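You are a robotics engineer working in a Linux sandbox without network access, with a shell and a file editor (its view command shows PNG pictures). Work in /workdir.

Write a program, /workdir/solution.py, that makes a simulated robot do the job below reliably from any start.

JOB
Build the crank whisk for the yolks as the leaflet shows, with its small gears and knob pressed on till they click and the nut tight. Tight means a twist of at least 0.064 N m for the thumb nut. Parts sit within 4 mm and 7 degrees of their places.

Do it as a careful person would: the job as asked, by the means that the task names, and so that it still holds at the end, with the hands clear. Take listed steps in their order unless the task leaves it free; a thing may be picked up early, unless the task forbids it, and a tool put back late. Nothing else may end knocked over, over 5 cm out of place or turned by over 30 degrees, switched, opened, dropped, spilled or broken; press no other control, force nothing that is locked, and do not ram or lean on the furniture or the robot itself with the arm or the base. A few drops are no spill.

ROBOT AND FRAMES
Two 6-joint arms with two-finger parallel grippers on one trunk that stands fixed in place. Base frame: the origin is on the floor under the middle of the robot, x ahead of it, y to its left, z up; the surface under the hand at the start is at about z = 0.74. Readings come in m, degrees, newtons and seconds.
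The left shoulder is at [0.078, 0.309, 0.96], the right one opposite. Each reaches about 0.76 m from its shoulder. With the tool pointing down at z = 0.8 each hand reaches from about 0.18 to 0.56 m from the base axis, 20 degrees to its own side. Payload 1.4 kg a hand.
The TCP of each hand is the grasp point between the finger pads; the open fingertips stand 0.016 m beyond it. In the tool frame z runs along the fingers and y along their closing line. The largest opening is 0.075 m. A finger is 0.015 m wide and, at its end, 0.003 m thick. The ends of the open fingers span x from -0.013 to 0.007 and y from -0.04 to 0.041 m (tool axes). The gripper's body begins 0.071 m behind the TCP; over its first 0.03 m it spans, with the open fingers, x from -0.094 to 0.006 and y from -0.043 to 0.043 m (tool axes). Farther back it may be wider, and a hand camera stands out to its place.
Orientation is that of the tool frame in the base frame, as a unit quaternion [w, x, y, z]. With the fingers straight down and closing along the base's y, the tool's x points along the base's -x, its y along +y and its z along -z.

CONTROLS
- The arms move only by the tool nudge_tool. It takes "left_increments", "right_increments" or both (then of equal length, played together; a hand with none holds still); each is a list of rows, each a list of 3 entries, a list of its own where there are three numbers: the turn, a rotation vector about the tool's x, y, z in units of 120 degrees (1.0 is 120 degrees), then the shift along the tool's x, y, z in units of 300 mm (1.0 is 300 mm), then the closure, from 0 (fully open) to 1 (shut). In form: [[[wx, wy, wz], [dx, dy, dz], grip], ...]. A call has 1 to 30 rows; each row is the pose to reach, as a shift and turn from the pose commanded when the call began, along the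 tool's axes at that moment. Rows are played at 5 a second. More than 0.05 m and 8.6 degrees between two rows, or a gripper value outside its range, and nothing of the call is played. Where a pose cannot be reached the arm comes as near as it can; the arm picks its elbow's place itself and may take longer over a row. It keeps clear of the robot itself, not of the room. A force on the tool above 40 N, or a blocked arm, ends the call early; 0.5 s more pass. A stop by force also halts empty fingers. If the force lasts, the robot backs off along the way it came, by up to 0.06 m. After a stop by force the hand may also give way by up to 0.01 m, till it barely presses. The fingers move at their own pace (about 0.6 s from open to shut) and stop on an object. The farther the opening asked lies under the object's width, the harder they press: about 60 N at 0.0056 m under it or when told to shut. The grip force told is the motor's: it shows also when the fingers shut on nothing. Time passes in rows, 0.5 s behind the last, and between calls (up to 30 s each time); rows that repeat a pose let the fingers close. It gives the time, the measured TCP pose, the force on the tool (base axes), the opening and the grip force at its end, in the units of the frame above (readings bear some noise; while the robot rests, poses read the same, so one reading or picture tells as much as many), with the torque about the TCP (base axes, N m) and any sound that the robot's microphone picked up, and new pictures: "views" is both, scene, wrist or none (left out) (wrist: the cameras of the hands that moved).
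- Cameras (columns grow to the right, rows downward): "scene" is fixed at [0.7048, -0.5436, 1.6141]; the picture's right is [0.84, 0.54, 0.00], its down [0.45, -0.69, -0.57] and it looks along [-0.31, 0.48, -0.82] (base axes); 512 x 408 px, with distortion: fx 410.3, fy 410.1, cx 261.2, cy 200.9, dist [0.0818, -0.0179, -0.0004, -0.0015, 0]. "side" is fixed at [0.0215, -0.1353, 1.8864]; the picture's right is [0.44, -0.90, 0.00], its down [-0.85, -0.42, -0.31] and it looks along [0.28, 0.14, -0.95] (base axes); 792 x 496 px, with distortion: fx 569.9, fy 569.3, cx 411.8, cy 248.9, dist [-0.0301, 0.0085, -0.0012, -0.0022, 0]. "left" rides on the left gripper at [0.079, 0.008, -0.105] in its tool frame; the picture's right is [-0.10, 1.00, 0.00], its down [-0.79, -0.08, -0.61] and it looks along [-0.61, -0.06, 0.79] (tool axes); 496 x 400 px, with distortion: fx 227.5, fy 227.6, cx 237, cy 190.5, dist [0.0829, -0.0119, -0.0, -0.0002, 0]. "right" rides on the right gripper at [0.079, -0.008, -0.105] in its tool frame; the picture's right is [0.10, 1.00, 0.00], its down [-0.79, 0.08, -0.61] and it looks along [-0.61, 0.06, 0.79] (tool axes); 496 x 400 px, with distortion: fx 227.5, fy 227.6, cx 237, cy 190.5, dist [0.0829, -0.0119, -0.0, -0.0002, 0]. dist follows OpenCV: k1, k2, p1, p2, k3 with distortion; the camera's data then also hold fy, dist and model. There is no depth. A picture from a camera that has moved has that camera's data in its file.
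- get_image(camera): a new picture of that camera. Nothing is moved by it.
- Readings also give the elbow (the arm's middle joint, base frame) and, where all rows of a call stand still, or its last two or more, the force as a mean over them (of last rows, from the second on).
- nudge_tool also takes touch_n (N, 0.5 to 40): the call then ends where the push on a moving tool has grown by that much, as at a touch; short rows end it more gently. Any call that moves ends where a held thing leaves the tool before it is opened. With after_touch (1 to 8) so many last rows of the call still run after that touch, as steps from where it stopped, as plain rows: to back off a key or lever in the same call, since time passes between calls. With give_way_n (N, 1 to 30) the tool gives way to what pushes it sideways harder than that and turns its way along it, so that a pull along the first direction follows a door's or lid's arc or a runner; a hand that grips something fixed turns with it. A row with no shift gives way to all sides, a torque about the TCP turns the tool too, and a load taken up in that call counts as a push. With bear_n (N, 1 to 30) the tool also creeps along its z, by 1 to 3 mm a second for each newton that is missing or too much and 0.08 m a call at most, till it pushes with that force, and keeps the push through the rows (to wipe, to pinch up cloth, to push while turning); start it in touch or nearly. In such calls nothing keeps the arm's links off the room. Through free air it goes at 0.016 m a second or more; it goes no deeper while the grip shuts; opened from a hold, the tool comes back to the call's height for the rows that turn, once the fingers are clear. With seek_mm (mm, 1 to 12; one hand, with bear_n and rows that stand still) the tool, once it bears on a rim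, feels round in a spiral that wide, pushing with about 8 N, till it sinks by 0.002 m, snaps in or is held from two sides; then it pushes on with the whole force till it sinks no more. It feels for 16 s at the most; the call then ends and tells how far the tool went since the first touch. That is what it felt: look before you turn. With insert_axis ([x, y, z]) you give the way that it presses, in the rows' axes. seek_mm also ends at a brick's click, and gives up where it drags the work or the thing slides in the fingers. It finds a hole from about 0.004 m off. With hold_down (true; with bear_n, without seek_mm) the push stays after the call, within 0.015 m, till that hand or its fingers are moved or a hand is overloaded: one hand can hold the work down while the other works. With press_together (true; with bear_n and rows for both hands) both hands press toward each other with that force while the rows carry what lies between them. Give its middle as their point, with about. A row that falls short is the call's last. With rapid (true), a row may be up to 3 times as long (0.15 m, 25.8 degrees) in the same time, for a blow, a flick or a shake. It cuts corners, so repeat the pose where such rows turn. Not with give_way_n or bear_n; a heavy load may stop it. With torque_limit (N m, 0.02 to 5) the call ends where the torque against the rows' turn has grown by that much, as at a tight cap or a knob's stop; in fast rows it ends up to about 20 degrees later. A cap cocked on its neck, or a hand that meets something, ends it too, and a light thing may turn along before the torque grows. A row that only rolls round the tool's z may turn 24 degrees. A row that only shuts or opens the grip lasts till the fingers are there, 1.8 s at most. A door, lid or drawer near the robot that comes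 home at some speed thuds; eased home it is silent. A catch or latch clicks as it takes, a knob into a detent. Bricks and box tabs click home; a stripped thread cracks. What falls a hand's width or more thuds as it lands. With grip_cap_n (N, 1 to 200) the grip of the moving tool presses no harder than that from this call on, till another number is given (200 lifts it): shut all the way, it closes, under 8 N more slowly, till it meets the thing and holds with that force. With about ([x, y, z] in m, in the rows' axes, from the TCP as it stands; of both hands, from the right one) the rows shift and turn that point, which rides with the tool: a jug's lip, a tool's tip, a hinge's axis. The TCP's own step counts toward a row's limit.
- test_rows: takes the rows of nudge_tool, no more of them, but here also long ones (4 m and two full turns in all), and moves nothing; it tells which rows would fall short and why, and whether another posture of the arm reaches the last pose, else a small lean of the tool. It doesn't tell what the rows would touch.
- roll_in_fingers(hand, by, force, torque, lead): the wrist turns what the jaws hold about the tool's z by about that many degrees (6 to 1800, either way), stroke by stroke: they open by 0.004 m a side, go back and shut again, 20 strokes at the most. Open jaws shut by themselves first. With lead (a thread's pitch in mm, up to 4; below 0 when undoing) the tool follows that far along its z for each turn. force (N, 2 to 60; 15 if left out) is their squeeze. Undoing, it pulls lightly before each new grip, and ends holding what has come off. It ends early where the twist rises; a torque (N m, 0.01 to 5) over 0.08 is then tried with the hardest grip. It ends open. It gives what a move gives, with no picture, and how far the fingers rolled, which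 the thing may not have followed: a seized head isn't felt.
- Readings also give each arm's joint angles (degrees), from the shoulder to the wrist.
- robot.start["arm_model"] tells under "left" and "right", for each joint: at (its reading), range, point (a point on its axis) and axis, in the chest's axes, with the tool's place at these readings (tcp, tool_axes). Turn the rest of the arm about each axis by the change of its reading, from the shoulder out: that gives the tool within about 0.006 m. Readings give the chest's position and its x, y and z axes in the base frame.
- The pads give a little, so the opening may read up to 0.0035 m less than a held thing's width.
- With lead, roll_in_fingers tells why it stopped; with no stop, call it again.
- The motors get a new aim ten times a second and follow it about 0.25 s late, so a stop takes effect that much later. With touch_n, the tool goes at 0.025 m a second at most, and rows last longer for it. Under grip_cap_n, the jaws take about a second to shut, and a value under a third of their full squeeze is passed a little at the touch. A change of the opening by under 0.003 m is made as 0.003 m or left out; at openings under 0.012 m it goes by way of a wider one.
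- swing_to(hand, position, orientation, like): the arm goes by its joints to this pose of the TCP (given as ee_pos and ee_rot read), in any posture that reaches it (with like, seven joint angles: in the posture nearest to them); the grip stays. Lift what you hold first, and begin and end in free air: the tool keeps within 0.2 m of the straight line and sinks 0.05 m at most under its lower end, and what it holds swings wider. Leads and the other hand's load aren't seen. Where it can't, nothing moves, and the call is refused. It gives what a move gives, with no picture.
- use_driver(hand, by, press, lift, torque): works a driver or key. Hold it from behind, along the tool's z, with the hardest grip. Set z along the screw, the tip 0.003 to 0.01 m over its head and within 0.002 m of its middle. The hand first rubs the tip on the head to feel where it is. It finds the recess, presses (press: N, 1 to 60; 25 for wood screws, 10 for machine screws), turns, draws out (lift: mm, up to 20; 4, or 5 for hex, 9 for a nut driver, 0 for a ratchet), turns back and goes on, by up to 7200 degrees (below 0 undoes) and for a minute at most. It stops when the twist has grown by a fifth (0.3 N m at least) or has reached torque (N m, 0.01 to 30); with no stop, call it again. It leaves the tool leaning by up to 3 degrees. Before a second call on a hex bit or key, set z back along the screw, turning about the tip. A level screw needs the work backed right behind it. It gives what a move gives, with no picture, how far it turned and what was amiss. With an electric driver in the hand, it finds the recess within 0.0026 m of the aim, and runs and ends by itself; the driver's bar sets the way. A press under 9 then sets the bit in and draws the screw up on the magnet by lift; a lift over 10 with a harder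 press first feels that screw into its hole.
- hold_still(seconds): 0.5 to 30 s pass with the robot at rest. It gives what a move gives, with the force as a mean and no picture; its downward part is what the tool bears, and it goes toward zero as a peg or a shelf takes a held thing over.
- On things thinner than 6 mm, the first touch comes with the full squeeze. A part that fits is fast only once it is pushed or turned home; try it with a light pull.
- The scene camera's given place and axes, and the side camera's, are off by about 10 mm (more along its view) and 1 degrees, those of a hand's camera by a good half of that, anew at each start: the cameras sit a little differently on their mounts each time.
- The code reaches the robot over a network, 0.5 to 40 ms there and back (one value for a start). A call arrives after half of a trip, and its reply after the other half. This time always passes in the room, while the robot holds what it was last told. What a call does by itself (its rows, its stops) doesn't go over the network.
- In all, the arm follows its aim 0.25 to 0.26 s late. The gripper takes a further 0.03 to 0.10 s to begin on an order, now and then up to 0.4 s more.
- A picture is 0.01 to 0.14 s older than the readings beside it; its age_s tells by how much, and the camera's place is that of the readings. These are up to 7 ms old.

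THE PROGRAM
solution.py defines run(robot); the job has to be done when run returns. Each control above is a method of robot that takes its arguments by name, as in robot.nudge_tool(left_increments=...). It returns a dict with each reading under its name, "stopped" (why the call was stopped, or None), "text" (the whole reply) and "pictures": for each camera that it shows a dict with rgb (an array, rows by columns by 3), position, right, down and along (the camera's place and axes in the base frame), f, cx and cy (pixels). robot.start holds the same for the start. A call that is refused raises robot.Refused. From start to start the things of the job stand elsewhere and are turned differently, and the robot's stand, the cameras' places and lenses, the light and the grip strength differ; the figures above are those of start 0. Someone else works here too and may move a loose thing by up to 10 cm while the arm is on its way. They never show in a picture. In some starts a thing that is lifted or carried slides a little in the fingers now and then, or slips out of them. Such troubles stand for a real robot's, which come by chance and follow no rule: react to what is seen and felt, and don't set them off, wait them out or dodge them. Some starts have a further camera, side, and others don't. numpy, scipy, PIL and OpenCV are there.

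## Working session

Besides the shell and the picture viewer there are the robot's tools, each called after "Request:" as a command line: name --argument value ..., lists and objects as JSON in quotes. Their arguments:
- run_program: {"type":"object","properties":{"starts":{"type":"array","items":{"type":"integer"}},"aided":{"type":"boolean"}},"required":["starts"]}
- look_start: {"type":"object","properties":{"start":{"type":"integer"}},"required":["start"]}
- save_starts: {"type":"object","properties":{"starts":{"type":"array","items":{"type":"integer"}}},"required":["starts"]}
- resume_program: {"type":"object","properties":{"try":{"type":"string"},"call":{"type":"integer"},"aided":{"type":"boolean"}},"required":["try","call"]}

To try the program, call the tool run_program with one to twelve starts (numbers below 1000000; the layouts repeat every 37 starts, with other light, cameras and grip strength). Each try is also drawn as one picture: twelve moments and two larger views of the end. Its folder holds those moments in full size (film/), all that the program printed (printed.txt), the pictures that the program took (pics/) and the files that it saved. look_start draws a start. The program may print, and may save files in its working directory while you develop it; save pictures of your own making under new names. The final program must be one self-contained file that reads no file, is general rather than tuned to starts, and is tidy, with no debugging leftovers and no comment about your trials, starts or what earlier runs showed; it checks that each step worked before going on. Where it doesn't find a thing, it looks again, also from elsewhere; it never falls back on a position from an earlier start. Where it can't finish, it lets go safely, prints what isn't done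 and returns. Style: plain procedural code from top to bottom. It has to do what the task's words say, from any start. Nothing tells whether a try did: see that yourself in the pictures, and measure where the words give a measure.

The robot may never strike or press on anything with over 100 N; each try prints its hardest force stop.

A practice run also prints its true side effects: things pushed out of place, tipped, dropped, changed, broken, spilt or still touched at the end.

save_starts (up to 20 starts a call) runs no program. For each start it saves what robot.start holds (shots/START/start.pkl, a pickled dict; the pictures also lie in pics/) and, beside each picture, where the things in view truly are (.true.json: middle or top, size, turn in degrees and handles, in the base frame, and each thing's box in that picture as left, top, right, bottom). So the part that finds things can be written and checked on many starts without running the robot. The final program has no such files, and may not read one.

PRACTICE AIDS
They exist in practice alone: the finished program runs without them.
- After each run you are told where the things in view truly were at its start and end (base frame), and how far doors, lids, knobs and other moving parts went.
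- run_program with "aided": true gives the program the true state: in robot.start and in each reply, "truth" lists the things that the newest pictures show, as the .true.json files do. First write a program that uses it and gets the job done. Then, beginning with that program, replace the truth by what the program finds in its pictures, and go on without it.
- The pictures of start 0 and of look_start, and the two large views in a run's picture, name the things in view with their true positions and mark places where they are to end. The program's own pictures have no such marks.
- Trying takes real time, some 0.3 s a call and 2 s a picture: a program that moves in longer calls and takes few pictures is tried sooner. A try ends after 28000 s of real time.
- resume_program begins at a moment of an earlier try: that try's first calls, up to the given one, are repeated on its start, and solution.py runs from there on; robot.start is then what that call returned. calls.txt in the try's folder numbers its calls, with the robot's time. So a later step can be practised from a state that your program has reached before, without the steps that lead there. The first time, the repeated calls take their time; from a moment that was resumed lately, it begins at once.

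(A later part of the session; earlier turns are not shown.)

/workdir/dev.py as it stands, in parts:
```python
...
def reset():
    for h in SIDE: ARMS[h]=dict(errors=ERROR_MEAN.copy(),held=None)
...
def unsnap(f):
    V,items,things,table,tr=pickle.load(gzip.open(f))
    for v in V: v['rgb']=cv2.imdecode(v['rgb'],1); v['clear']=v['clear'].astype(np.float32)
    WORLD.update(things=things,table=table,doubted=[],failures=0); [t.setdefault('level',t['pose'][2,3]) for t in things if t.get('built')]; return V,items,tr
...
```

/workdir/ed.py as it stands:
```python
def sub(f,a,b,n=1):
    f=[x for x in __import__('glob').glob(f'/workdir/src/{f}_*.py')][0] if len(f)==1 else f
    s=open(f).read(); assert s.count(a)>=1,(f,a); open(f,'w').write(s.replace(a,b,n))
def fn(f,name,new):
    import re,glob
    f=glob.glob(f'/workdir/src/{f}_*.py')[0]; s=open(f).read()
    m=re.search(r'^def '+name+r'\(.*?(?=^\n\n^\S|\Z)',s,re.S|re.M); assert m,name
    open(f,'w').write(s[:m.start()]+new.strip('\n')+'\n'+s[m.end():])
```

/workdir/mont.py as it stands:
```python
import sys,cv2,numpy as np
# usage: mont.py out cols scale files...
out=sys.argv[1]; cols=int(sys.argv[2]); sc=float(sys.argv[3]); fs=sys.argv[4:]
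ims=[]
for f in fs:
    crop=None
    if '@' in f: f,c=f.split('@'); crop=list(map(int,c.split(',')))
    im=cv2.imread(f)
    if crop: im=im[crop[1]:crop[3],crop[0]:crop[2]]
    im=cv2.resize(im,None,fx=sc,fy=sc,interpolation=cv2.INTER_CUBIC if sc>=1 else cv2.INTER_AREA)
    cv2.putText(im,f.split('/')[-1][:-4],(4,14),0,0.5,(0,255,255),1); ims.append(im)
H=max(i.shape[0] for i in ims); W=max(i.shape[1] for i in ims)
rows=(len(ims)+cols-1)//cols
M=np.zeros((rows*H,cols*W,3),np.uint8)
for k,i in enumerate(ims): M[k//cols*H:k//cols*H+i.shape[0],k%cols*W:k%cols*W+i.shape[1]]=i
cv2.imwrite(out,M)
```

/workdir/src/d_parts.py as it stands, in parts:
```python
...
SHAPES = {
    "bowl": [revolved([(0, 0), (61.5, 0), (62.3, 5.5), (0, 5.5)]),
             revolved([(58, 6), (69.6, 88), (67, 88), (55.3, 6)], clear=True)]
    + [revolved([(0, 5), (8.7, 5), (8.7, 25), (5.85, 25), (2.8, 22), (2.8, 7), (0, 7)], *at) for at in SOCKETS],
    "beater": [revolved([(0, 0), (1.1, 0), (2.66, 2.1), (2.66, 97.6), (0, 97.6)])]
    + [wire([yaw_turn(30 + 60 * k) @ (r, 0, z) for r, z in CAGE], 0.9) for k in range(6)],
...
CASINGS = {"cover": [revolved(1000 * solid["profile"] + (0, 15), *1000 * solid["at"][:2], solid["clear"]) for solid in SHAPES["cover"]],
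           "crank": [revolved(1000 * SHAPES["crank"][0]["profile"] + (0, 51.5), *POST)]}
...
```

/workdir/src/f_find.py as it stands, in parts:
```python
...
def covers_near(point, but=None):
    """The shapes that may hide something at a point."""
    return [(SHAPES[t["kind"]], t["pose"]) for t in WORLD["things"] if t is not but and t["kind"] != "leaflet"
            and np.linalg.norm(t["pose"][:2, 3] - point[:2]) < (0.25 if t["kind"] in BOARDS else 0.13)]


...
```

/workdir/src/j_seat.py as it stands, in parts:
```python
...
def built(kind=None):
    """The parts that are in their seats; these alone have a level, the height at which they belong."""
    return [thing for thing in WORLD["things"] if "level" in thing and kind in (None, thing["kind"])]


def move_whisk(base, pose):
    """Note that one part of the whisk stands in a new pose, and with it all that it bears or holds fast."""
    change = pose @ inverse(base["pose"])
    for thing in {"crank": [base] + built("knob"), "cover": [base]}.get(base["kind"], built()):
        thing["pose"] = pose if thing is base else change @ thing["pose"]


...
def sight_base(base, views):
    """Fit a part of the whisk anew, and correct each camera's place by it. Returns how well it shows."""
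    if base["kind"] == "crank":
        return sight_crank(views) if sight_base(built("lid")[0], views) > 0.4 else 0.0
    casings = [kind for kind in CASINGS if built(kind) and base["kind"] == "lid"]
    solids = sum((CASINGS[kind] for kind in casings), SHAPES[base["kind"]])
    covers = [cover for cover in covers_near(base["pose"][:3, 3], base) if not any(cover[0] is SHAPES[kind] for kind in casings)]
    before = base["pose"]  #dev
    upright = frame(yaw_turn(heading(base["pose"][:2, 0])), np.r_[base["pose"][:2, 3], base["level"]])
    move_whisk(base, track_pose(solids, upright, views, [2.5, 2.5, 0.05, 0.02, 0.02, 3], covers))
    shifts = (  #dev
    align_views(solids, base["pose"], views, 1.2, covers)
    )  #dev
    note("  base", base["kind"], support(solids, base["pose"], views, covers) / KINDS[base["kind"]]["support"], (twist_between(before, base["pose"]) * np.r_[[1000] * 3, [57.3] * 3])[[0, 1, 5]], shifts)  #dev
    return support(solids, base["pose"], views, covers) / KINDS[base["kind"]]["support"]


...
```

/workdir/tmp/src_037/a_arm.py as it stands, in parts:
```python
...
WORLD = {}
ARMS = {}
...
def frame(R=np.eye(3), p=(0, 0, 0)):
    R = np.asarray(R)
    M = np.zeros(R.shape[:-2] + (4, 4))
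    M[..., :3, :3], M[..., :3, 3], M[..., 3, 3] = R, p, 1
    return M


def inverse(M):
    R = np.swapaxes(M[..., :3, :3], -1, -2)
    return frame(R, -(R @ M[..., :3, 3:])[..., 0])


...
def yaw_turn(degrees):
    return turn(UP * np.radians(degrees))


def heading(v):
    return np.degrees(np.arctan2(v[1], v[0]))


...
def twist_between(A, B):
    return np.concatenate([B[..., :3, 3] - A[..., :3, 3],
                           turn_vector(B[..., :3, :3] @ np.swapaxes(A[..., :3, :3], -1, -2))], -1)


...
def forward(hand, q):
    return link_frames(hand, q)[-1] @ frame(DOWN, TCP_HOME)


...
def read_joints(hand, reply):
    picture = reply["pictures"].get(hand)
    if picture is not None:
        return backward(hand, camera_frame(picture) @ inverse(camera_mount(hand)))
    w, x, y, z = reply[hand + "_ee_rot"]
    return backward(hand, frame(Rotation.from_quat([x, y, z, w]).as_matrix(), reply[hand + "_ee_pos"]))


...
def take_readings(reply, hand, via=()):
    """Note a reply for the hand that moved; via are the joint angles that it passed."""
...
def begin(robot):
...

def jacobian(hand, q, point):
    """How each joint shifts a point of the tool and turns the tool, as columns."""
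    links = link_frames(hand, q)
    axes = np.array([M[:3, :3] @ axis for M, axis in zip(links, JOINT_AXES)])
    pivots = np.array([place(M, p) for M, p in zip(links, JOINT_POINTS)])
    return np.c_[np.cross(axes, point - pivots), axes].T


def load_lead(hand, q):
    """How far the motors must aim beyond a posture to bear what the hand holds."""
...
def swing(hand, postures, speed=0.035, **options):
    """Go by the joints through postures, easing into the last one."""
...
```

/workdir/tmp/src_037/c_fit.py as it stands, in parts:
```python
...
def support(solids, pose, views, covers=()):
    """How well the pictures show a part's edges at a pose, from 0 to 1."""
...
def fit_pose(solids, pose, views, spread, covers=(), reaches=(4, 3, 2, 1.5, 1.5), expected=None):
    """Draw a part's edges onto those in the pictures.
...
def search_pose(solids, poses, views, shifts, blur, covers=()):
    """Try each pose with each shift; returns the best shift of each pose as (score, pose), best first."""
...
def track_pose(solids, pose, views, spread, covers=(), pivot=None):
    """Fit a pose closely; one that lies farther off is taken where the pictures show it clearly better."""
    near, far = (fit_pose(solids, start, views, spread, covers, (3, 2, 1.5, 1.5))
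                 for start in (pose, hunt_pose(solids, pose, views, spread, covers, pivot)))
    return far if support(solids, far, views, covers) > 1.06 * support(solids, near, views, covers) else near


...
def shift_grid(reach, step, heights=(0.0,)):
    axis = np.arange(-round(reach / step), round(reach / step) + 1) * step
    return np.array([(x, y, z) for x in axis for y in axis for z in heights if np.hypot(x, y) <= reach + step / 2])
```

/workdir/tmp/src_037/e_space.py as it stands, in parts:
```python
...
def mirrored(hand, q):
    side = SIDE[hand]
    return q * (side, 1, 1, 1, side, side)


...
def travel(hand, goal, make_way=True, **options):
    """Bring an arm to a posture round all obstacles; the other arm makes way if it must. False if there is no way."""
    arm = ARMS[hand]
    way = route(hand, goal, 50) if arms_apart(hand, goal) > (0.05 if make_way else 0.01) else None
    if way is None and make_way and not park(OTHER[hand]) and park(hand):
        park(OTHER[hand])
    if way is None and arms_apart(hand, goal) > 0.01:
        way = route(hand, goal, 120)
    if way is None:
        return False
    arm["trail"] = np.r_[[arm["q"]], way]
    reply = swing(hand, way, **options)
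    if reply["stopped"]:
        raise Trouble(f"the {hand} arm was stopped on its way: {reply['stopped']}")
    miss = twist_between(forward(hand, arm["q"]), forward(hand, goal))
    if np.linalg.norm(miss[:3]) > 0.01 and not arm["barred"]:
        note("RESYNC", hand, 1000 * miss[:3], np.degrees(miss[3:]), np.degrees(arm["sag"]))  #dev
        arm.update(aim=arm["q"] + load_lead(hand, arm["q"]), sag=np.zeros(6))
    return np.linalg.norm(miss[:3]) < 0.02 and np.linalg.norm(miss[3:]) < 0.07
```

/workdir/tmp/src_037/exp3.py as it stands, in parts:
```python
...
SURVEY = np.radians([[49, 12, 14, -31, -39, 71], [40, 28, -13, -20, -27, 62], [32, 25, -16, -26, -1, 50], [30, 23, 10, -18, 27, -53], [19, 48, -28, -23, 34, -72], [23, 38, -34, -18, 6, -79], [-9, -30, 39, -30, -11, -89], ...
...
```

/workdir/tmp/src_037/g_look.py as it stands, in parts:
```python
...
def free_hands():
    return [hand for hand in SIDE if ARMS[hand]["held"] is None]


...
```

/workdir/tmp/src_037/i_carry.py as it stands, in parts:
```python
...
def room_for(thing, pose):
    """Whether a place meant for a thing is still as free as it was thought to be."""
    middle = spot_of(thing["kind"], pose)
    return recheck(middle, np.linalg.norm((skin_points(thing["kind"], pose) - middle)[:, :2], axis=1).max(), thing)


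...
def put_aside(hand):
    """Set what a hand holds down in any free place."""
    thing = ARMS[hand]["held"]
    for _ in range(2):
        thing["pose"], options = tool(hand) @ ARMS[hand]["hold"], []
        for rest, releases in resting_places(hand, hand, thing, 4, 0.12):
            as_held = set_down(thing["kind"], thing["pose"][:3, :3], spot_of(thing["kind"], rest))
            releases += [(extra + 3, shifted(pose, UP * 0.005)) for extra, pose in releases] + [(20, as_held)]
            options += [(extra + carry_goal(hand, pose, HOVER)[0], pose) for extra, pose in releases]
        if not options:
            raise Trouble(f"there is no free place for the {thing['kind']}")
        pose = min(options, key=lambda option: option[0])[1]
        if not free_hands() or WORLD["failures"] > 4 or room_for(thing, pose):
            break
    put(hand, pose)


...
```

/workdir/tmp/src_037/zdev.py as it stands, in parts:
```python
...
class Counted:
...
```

```bash
cd /workdir/runs/038_start53 && python3 ../../mont.py /workdir/tmp/a.png 1 1 s0902_hoverdrivegear.jpg s0937_inspectnut.jpg s0947_inspectcover.jpg s0977_inspectdrivegear.jpg; ls pics | grep png | sort -n | awk -F_ '$1>960 && $1<1080' | tr '\n' ' '; python3 ../../mont.py /workdir/tmp/b.png 3 1 film/05_1012s.png film/06_1385s.png film/07_1907s.png
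```

```text
985_left.png 991_left.png 996_left.png 1001_left.png 1029_right.png 1032_right.png 1035_right.png 1038_right.png 1041_right.png 1044_right.png 1047_right.png 1050_right.png 1054_right.png 1075_right.png 1076_left.png 
```

View /workdir/tmp/b.png

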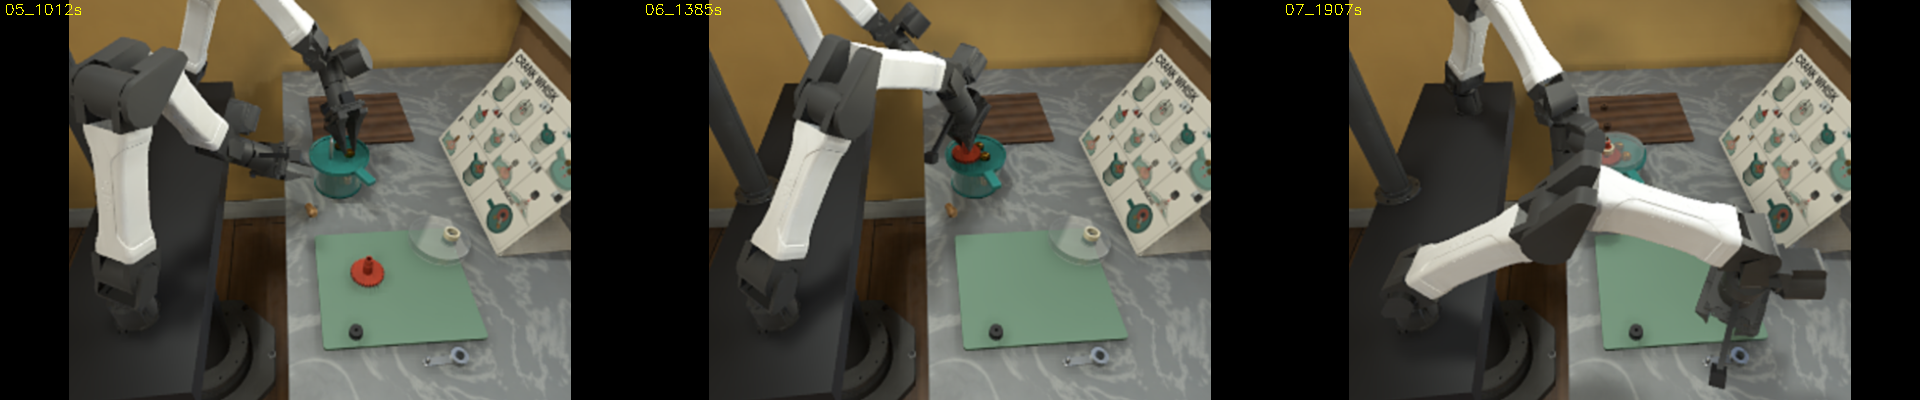

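```bash
cd /workdir && grep -h "RESYNC\|REACH" runs/03[4-8]_*/log.txt | cut -c1-170; grep -c BARRED runs/03[4-8]_*/log.txt | grep -v ':0'; grep -l "RESYNC\|REACH" runs/03[4-8]_*/log.txt; grep -h "stopped in\|ended" runs/03[78]_*/log.txt | sed 's/.*> //' | sed 's/[0-9.]\+/N/g' | cut -c1-150 | sort | uniq -c | sort -rn | head; cd runs/038_start53;  python3 ../../mont.py /workdir/tmp/a.png 1 1 s1020_seat*.jpg s1048_seat*.jpg s1098_seat*.jpg s1124_check*.jpg s1330_seat*.jpg
```

```text
[906 1s] RESYNC right [ -8.89  -0.65 -12.93] [ 5.1  -7.35  0.11] [-0.19 -0.3  -0.58  0.29  0.41 -0.02]
[906 1s] RESYNC right [ -8.89  -0.55 -12.43] [ 5.11 -7.51  0.13] [-0.19 -0.3  -0.58  0.29  0.41 -0.02]
[923 228s] RESYNC right [-4.95 17.32  6.34] [3.8  0.11 1.34] [-0.12  0.05 -0.01 -0.2  -0.01 -0.01]
[951 309s] RESYNC right [-9.59 -7.35 27.27] [-3.29  0.05 -1.87] [0. 0. 0. 0. 0. 0.]
runs/037_start34/log.txt:1
runs/037_start46/log.txt:1
runs/037_start48/log.txt:1
runs/038_start39/log.txt:1
runs/038_start51/log.txt:1
runs/038_start58/log.txt:2
runs/038_start83/log.txt:1
runs/035_start34/log.txt
runs/036_start34/log.txt
runs/038_start53/log.txt
     21 nudge stopped in row N (left hand): the torque grew by the amount asked; the commanded pose is now the measured one
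      7 [N Ns]   turn N N N -N -N stopped in row N (left hand): the torque grew by the amount asked; the commanded pose is now the measured one 
      6 [N Ns]   turn N -N -N -N -N stopped in row N (left hand): the torque grew by the amount asked; the commanded pose is now the measured one 
      4 [N Ns]   turn N -N -N N -N stopped in row N (left hand): the torque grew by the amount asked; the commanded pose is now the measured one 
      3 [N Ns]   turn N N N N -N stopped in row N (left hand): the torque grew by the amount asked; the commanded pose is now the measured one 
      2 nudge stopped in row N (right hand): the torque grew by the amount asked; the commanded pose is now the measured one
      2 nudge stopped in row N (right hand): the held thing left the tool; the commanded pose is now the measured one
      1 nudge stopped in row N (left hand): the held thing left the tool; the commanded pose is now the measured one
      1 nudge stopped in row N (left hand): the force on the tool passed its limit at N N (the readings are from after the stop); the commanded pose is now th
      1 [N Ns] TROUBLE the right arm was stopped on its way: stopped in row N (right hand): the held thing left the tool; the commanded pose is now the measur
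```

View /workdir/tmp/a.png

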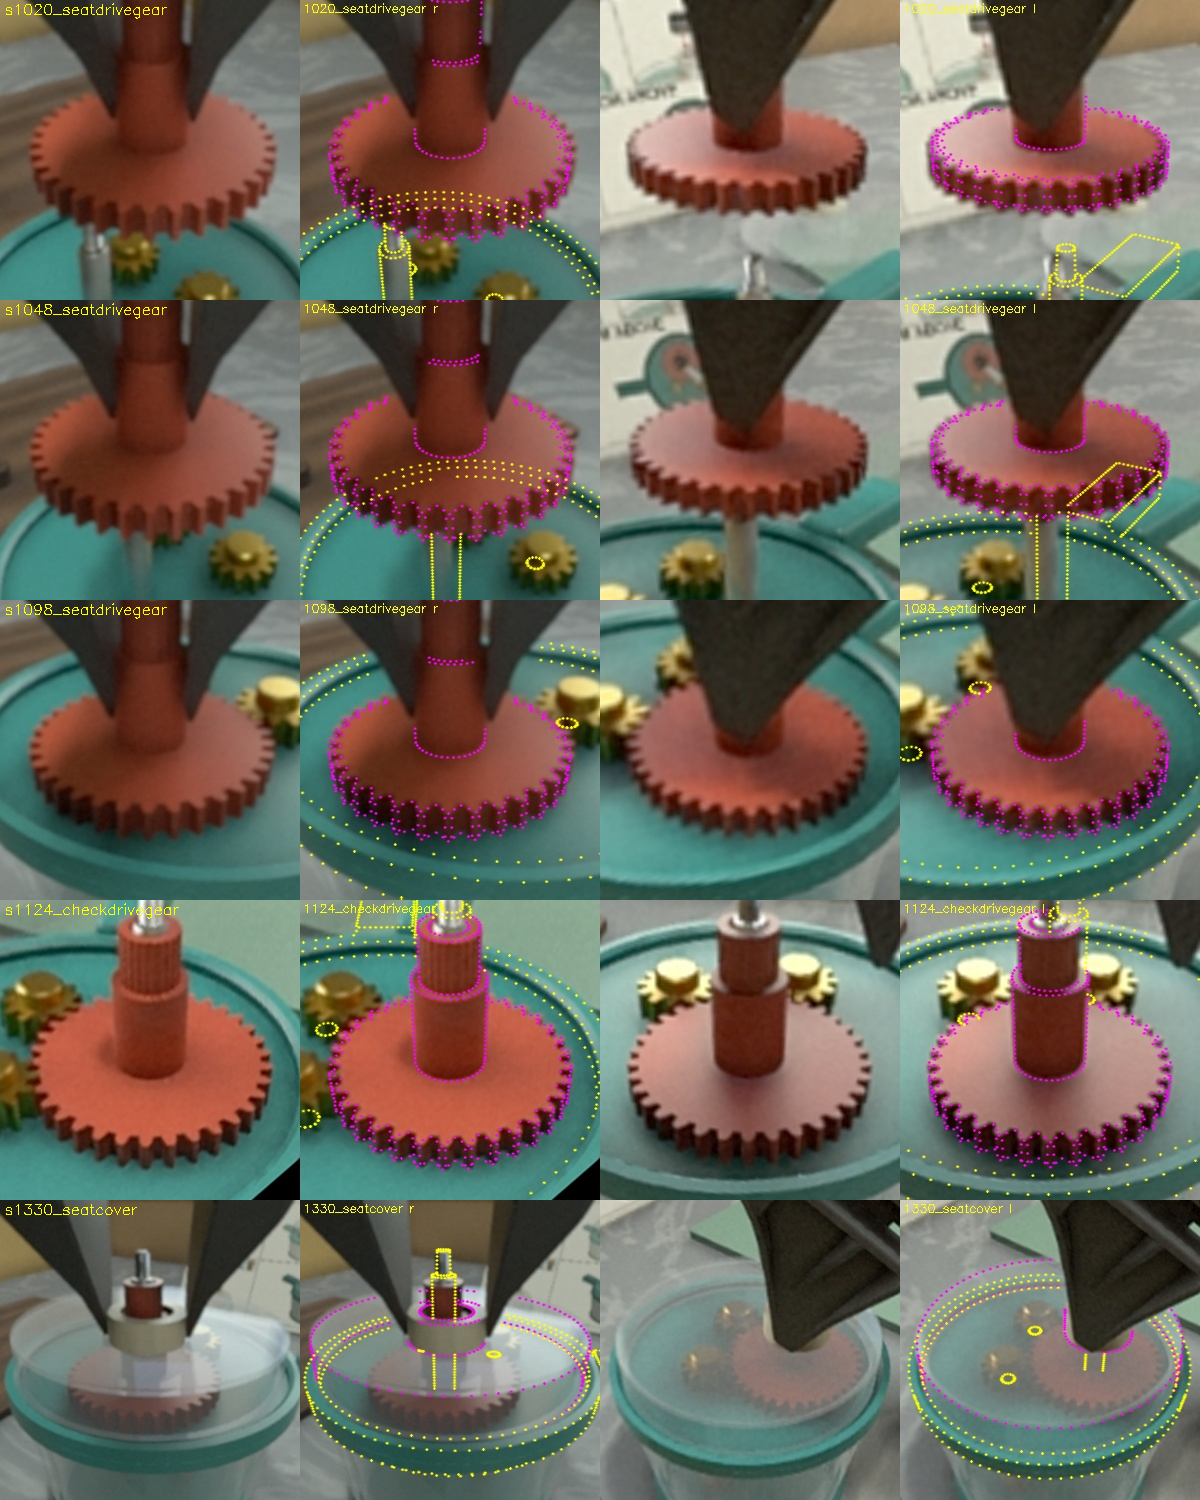

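```bash
cd /workdir && cat > t.py <<'E'
from dev import *
cv2.setNumThreads(1)
def one(f):
    V,items,tr=unsnap(f); reset()
    kind=items[1][0]
    if kind=='crank': kind='lid'
    base=built(kind)[0]
    casings=[k for k in CASINGS if built(k) and kind=='lid']
    solids=sum((CASINGS[k] for k in casings),SHAPES[kind])
    covers=[c for c in covers_near(base['pose'][:3,3],base) if not any(c[0] is SHAPES[k] for k in casings)]
    t0=time.process_time(); P=base['pose']; s0=support(solids,P,V,covers)
    poses=[P@frame(yaw_turn(y)) for y in np.r_[-24:-4:3,6:25:3]]
    st=search_pose(solids,poses,V,shift_grid(.001,.001),1.0,covers)[0][1]
    Q=fit_pose(solids,st,V,[2.5,2.5,.05,.02,.02,3],covers,(3,2,1.5,1.5)); s1=support(solids,Q,V,covers)
    return f,kind,s0,s1/s0,heading((inverse(P)@Q)[:2,0]),time.process_time()-t0
from multiprocessing import Pool
fs=sorted(glob.glob('runs/038_start*/s*_seat*.pgz')+glob.glob('runs/038_start*/s*_check*.pgz')); print(len(fs))
with Pool(2) as P: R=P.map(one,fs)
print('time',np.mean([r[5] for r in R]))
for k in ('bowl','lid'): print(k,np.percentile([r[3] for r in R if r[1]==k and abs(r[4])>3 and 'start53' not in r[0]],[5,50,90,99,100]))
for r in R:
    if r[3]>.985 and abs(r[4])>3: print(r[0][9:],r[1],np.array(r[2:5]))
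E
time python3 t.py
```

```text
416
time 0.6648035477067308
bowl [0.82 0.93 1.01 1.07 1.07]
lid [0.7  0.81 0.89 0.95 0.96]
start39/s0513_seatlid.pgz bowl [ 0.32  1.01 -5.58]
start44/s0382_seatbeater.pgz bowl [0.35 1.01 5.39]
start44/s0515_checklid.pgz bowl [ 0.57  1.03 20.34]
start49/s0579_checklid.pgz bowl [ 0.44  1.06 12.02]
start51/s0514_seatlid.pgz bowl [ 0.33  0.99 -5.52]
start51/s0568_checklid.pgz bowl [  0.35   1.07 -24.93]
start53/s0599_seatlid.pgz bowl [ 0.32  1.01 -3.19]
start53/s0637_checklid.pgz bowl [  0.49   1.11 -20.5 ]
start53/s1020_seatdrivegear.pgz lid [  0.42   1.17 -12.66]
start53/s1038_seatdrivegear.pgz lid [  0.45   1.26 -12.73]
start53/s1048_seatdrivegear.pgz lid [  0.45   1.27 -12.25]
start53/s1098_seatdrivegear.pgz lid [  0.66   1.06 -12.31]
start53/s1112_checkdrivegear.pgz lid [  0.52   1.32 -11.81]
start53/s1118_checkdrivegear.pgz lid [  0.52   1.3  -12.01]
start53/s1124_checkdrivegear.pgz lid [  0.51   1.33 -11.71]
start53/s1226_seatcover.pgz lid [  0.5    1.24 -11.47]
start53/s1240_seatcover.pgz lid [  0.47   1.17 -11.04]
start53/s1282_seatcover.pgz lid [  0.49   1.08 -11.07]
start53/s1288_seatcover.pgz lid [ 0.46  1.14 -9.03]
start59/s0285_seatbeater.pgz bowl [0.47 0.99 4.57]
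start59/s0558_seatlid.pgz bowl [0.39 1.04 3.65]
start59/s0572_seatlid.pgz bowl [0.35 1.   3.31]
start59/s0606_seatlid.pgz bowl [0.37 1.02 6.18]
start59/s0620_checklid.pgz bowl [  0.55   1.04 -21.29]
start83/s0549_seatlid.pgz bowl [0.29 1.01 6.53]
start83/s0559_seatlid.pgz bowl [ 0.3   0.99 -3.71]
start83/s0607_checklid.pgz bowl [  0.46   1.02 -17.81]
real	2m32.721s
user	4m40.245s
sys	0m2.412s
```

```bash
cd /workdir && python3 - <<'E'
from ed import *
sub('j','''    move_whisk(base, track_pose(solids, upright, views, [2.5, 2.5, 0.05, 0.02, 0.02, 3], covers))
''','''    spread = [2.5, 2.5, 0.05, 0.02, 0.02, 3]
    pose = track_pose(solids, upright, views, spread, covers)
    if base["kind"] == "lid":
        others = [pose @ frame(yaw_turn(yaw)) for yaw in np.r_[-24:-4:3, 6:25:3]]
        other = fit_pose(solids, search_pose(solids, others, views, shift_grid(0.001, 0.001), 1.0, covers)[0][1], views, spread, covers)
        if support(solids, other, views, covers) > 1.05 * support(solids, pose, views, covers):
            pose = other
    move_whisk(base, pose)
''')
E
cat > src/exp13.py <<'E'


def run(robot):
    robot = Counted(robot); begin(robot); hand='right'; arm=ARMS[hand]
    def res(tag,goal):
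        m=twist_between(forward(hand,arm['q']),forward(hand,goal)); print(tag,(1000*m[:3]).round(1),np.degrees(m[3:]).round(1),np.degrees(arm['sag']).round(2))
    def resync():
        r=WORLD['reply']; q0=arm['q'].copy()
        try: r2=robot.swing_to(hand=hand,position=list(r[hand+'_ee_pos']),orientation=list(r[hand+'_ee_rot']),like=list(r[hand+'_joint angles']))
        except robot.Refused as e: print('refused',e); return
        take_readings(r2,hand); arm.update(aim=q0,sag=np.zeros(6)); print('  swing_to',round(r2['time_s']-r['time_s'],1),r2['stopped'],np.degrees(arm['q']-q0).round(2),r2['text'].split('\n')[0][:150])
    Q=[mirrored(hand,SURVEY[k]) for k in (0,3,6,11)]
    for q in Q: swing(hand,q); res('plain',q)
    arm['aim']=arm['aim']+np.radians([2,1,-2,2,1,1])
    for q in Q[:2]: swing(hand,q); res('wrong',q)
    resync()
    for q in Q[2:]+Q: swing(hand,q); res('after',q)
    resync()
    for q in Q[:2]: swing(hand,q); res('after',q)
E
./build.sh src/zdev.py src/exp13.py
```

```text
2919 solution.py
```

Request:
run_program --starts '[0]' --aided true

```text
start 0: the program ran to its end; ended at 72 s after 38 calls; force stops 0; side effects: none; picture: runs/039_start0/film.png
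truly, at the start (base frame, m): beating bowl middle [0.359, 0.053, 0.784], turned -85.0 degrees; wire beater middle [0.257, 0.521, 0.755], turned -172.0 degrees; wire beater middle [0.485, 0.121, 0.755], turned 7.0 degrees; gear lid middle [0.435, 0.416, 0.789], turned -136.0 degrees; drive gear middle [0.558, -0.351, 0.771], turned 93.0 degrees; gear cover middle [0.332, -0.27, 0.767], turned 175.0 degrees; crank arm middle [0.227, -0.049, 0.75], turned 41.0 degrees; small gear middle [0.444, -0.137, 0.758], turned -70.0 degrees; small gear middle [0.322, -0.158, 0.758], turned 130.0 degrees; thumb nut middle [0.356, -0.38, 0.754], turned 8.0 degrees; crank knob middle [0.384, -0.028, 0.752], turned -107.0 degrees; beater board middle [0.348, 0.352, 0.753], turned -94.0 degrees; gear board middle [0.384, -0.239, 0.745], turned -94.0 degrees
truly, at the end (base frame, m): beating bowl middle [0.359, 0.053, 0.784], turned -85.0 degrees; wire beater middle [0.257, 0.521, 0.755], turned -172.0 degrees; wire beater middle [0.485, 0.121, 0.755], turned 7.0 degrees; gear lid middle [0.435, 0.416, 0.789], turned -136.0 degrees; drive gear middle [0.558, -0.351, 0.771], turned 93.0 degrees; gear cover middle [0.332, -0.27, 0.767], turned 175.0 degrees; crank arm middle [0.227, -0.049, 0.75], turned 41.0 degrees; small gear middle [0.444, -0.137, 0.758], turned -70.0 degrees; small gear middle [0.322, -0.158, 0.758], turned 130.0 degrees; thumb nut middle [0.356, -0.38, 0.754], turned 8.0 degrees; crank knob middle [0.384, -0.028, 0.752], turned -107.0 degrees; beater board middle [0.348, 0.352, 0.753], turned -94.0 degrees; gear board middle [0.384, -0.239, 0.745], turned -94.0 degrees
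plain [1.  0.6 1.3] [ 0.1 -0.3 -0.1] [-0.   -0.09  0.04 -0.1   0.13 -0.19]
plain [-0.2 -0.2  1.2] [-0.2  0.3  0.3] [ 0.11 -0.11  0.02  0.01 -0.03 -0.13]
plain [ 0.9 -0.4 -1.1] [ 0.1  0.3 -0.1] [ 0.03  0.15 -0.03 -0.02  0.07 -0.05]
plain [0.7 1.1 1.5] [ 0.1 -0.4  0.1] [ 0.03  0.06 -0.03 -0.13  0.09 -0.07]
wrong [ 8.8 11.6  1.5] [0.7 1.2 3.3] [ 0.03  0.06 -0.03 -0.13  0.09 -0.07]
wrong [11.8  2.9  4.7] [0.3 1.3 3.4] [ 0.03  0.06 -0.03 -0.13  0.09 -0.07]
  swing_to 0.8 None [-0.06 -0.04  0.05 -0.04 -0.01  0.06] time_s: 32.4
after [-0.7  0.6 -1.4] [ 0.1  0.2 -0. ] [ 0.14 -0.    0.13 -0.06  0.01 -0.1 ]
after [-0.1 -1.2  1.7] [-0.1 -0.3 -0.2] [ 0.05 -0.15  0.19 -0.09 -0.07 -0.17]
after [-0.5  0.1  0.1] [ 0.4  0.1 -0.3] [-0.07 -0.17  0.26 -0.05  0.03 -0.32]
after [ 0.7 -0.9  1.2] [-0.1  0.   0.3] [-0.01 -0.17  0.14  0.02 -0.05 -0.18]
after [ 0.9  0.7 -0.9] [0.  0.3 0.3] [ 0.07  0.09  0.06  0.01  0.02 -0.05]
after [1.4 0.  2.2] [-0.  -0.5 -0. ] [ 0.03  0.05 -0.07 -0.06 -0.02 -0.07]
  swing_to 0.7 None [ 0.03 -0.16  0.25 -0.22  0.1   0.07] time_s: 61.3
after [-0.3  1.  -0.2] [ 0.2  0.1 -0.2] [-0.03 -0.1   0.15 -0.04  0.01 -0.17]
after [ 1.1 -1.   1.1] [-0.1 -0.   0.5] [ 0.07 -0.15  0.1  -0.09 -0.09  0.09]
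```

```bash
cd /workdir && python3 - <<'E'
from ed import *
sub('e','''        arm.update(aim=arm["q"] + load_lead(hand, arm["q"]), sag=np.zeros(6))
''','''        relax(hand)
''')
sub('a','''def jacobian(hand, q, point):''','''def relax(hand):
    """Make the pose where an arm stands the one that its motors aim at."""
    arm, reply = ARMS[hand], WORLD["reply"]
    here = read_joints(hand, dict(reply, pictures={}))
    take_readings(WORLD["robot"].swing_to(hand=hand, position=list(reply[hand + "_ee_pos"]), orientation=list(reply[hand + "_ee_rot"]),
                                          like=list(reply[hand + "_joint angles"])), hand)
    arm.update(aim=here, sag=np.zeros(6))


def jacobian(hand, q, point):''')
E
grep -n "passed its limit" runs/038_start39/log.txt | cut -c1-200; n=$(grep "passed its limit" runs/038_start39/log.txt | head -1 | sed 's/\[\([0-9]*\) .*/\1/'); W=200 ./L 038_start39 $((n-70)) | head -40; grep -h -B3 -A3 BARRED runs/038_start{51,83}/log.txt | cut -c1-220
```

```text
204:[1066 264s]   > nudge stopped in row 4 (left hand): the force on the tool passed its limit at 40 N (the readings are from after the stop); the commanded pose is now the measured one
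== 038_start39
[999 251s] base lid 0.915 [0.15 0.45 0.11] [[0.4, 0.5, 1.5], [-0.4, 0.1, 0.6]]
[999 251s] hold crank 1.356 [-1.44 -0.06 1.87 -0.89 -2.76 2.14]
[999 251s] change [-0.52 0.41 -2.16 2.32 1.51 -2.42]
[1007 253s] base lid 0.922 [0.12 -0.04 0.04] [[0.3, 0.4, 1.6], [-0.4, 0.2, 0.5]]
[1007 253s] hold crank 1.257 [-0.23 -0.31 0.11 0.18 0.04 -0.06]
[1007 254s] change [0.06 0.35 -0.18 0.04 -0.16 0.07]
[1021 254s] sink 0.0 0.907 [0.31 0.11]
[1027 256s] base lid 0.9 [0.07 -0.13 -0.03] [[0.4, 0.5, 1.2], [-0.3, 0.1, 0.4]]
[1027 256s] hold crank 1.232 [-0.36 0.56 0.62 -1.12 0.21 -0.53]
[1027 256s] insert error [1.29 -1.82 1.28 -0.02]
[1039 258s] base lid 0.854 [-0.65 0.71 -0.28] [[0.3, -0.2, -0.5], [0.2, 0.5, 0.1]]
[1039 259s] sight crank 1.346 [0.49 25.31 51.67]
[1039 259s] check crank True [0.58 0.17 1.11 -0.26]
[1039 259s] CHECKPOINT before nut
[1047 260s] inspect nut [1.19, 1.19] trust 1.191 moved [0.04 0.33 -0.04] tilt 0.02
[1047 264s] plan nut left direct 2.749 cost 2.749 lean 12 take 0.864 own 1.286 
[1055 264s] in sight 0.85
[1055 264s] hover nut 1.202 [0.62 -0.16 -0.01]
[1066 264s] > nudge stopped in row 4 (left hand): the force on the tool passed its limit at 40 N (the readings are from after the stop); the commanded pose is now the measured one
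[1066 264s] gripped nut gap 23.7 38.1 off [2.2 -2.98 4.77]
[1076 266s] base lid 0.835 [0.28 -0.11 0.1 ] [[-0.2, 0.7, 0.4], [0.4, -0.0, -0.1]]
[1076 267s] hold nut 1.114 [-3.71 -0.24 -3.03 0.14 -0.43 -0.62]
[1076 267s] room [25.82 23.54] [9.15] 0.597
[1080 267s] CHECKPOINT over nut
[1088 269s] base lid 0.826 [-0.27 0.39 0.07] [[-0.0, 0.5, 0.1], [0.8, -0.4, -0.1]]
[1088 269s] hold nut 1.104 [-0.11 0.09 -0. -0.1 0.21 0.02]
[1088 269s] change [0.39 -0.32 0.02 0.13 0.19 -0.07]
[1096 269s] sink 2.5 1.887 [0.23 -0.3 ]
[1102 271s] base lid 0.816 [-0.05 0.03 0.09] [[0.1, 0.5, 0.4], [0.8, -0.4, -0.0]]
[1102 272s] hold nut 1.019 [0.21 -0.17 0.32 -0.43 0.19 0.1 ]
[1102 272s] insert error [0.7 0.77 0.57 0. ]
[1120 274s] base lid 0.759 [0.43 -0.03 -0.28] [[0.2, -0.1, 0.0], [-0.1, 0.6, 0.5]]
[1120 274s] sight nut 1.126 [0.51 25.77 74.14]
[1120 274s] check nut True [0.92 0.64 0.35 0. ]
[1120 274s] CHECKPOINT before knob
[1126 277s] base lid 0.763 [-0.18 0.28 -0.03] [[-0.5, 0.2, 0.4], [0.6, 0.1, -0.9]]
[1126 277s] sight nut 1.07 [-0.44 26.13 74.41]
[1126 277s] nut grip [('l', 0, -210, 20, 5.44), ('l', 6, -115, 110, 4.99), ('l', 6, -20, 75, 4.14), ('l', 12, -110, 105, 4.52), ('l', 12, -25, 40, 3.33), ('l', 20, -105, 100, 3.9), ('l', 20, -30, 20, 
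[1150 278s] grip nut [1.17 -1.08 3.25] 23.7
[147 16s] BARRED right [ 75.  25.  24. -58. -43.  58.] 0.005 0.133 right hand would fall short: row 8, 9, 10, 11 (row 8: the arm would meet the robot's body; short by 0.006 m and 1.0 degrees; no clear posture reaches 
[152 33s] survey 48 0.244
[153 127s] CHECKPOINT survey
[161 130s] inspect bowl [1.23, 1.23] trust 1.228 moved [-0.34  0.46  0.02] tilt 0.133
--
[1501 294s]   base crank [1.25 1.07] [-53.76   2.2   -1.92] [[-0.4, -0.1, 0.0], [0.6, -0.3, 0.4]]
[1501 295s]   hold knob 1.367 [ 0.24 -0.59  0.46 -0.56  0.17 -0.4 ]
[1501 295s] insert error [0.71 2.52 2.85 0.  ]
[1502 295s] BARRED right [ 70.  20.  32. -98. -29. -22.] -0.014 0.092 right hand would fall short: row 4, 5, 6, 7, 8 (row 4: the arm would meet the robot's body; short by 0.007 m and 1.0 degrees; no clear posture reaches
[1517 297s]   base lid 0.696 [-0.01 -0.05 -0.3 ] [[0.4, -0.6, 0.1], [-0.0, 0.2, -0.3]]
[1517 298s]   base crank [1.3  1.23] [-54.53   2.18  -0.51] [[0.0, -0.0, -0.4], [0.3, -0.1, 0.3]]
[1517 298s] sight knob 1.564 [58.26  0.01  5.64]
```

```bash
cd /workdir && python3 - <<'E'
from ed import *
sub('i','''        if not free_hands() or WORLD["failures"] > 4 or room_for(thing, pose):
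            break
''','''        try:
            if not free_hands() or room_for(thing, pose):
                break
        except Trouble:
            break
''')
E
./build.sh src/zdev.py; rm -f ck.txt.bak
```

```text
2912 solution.py
```

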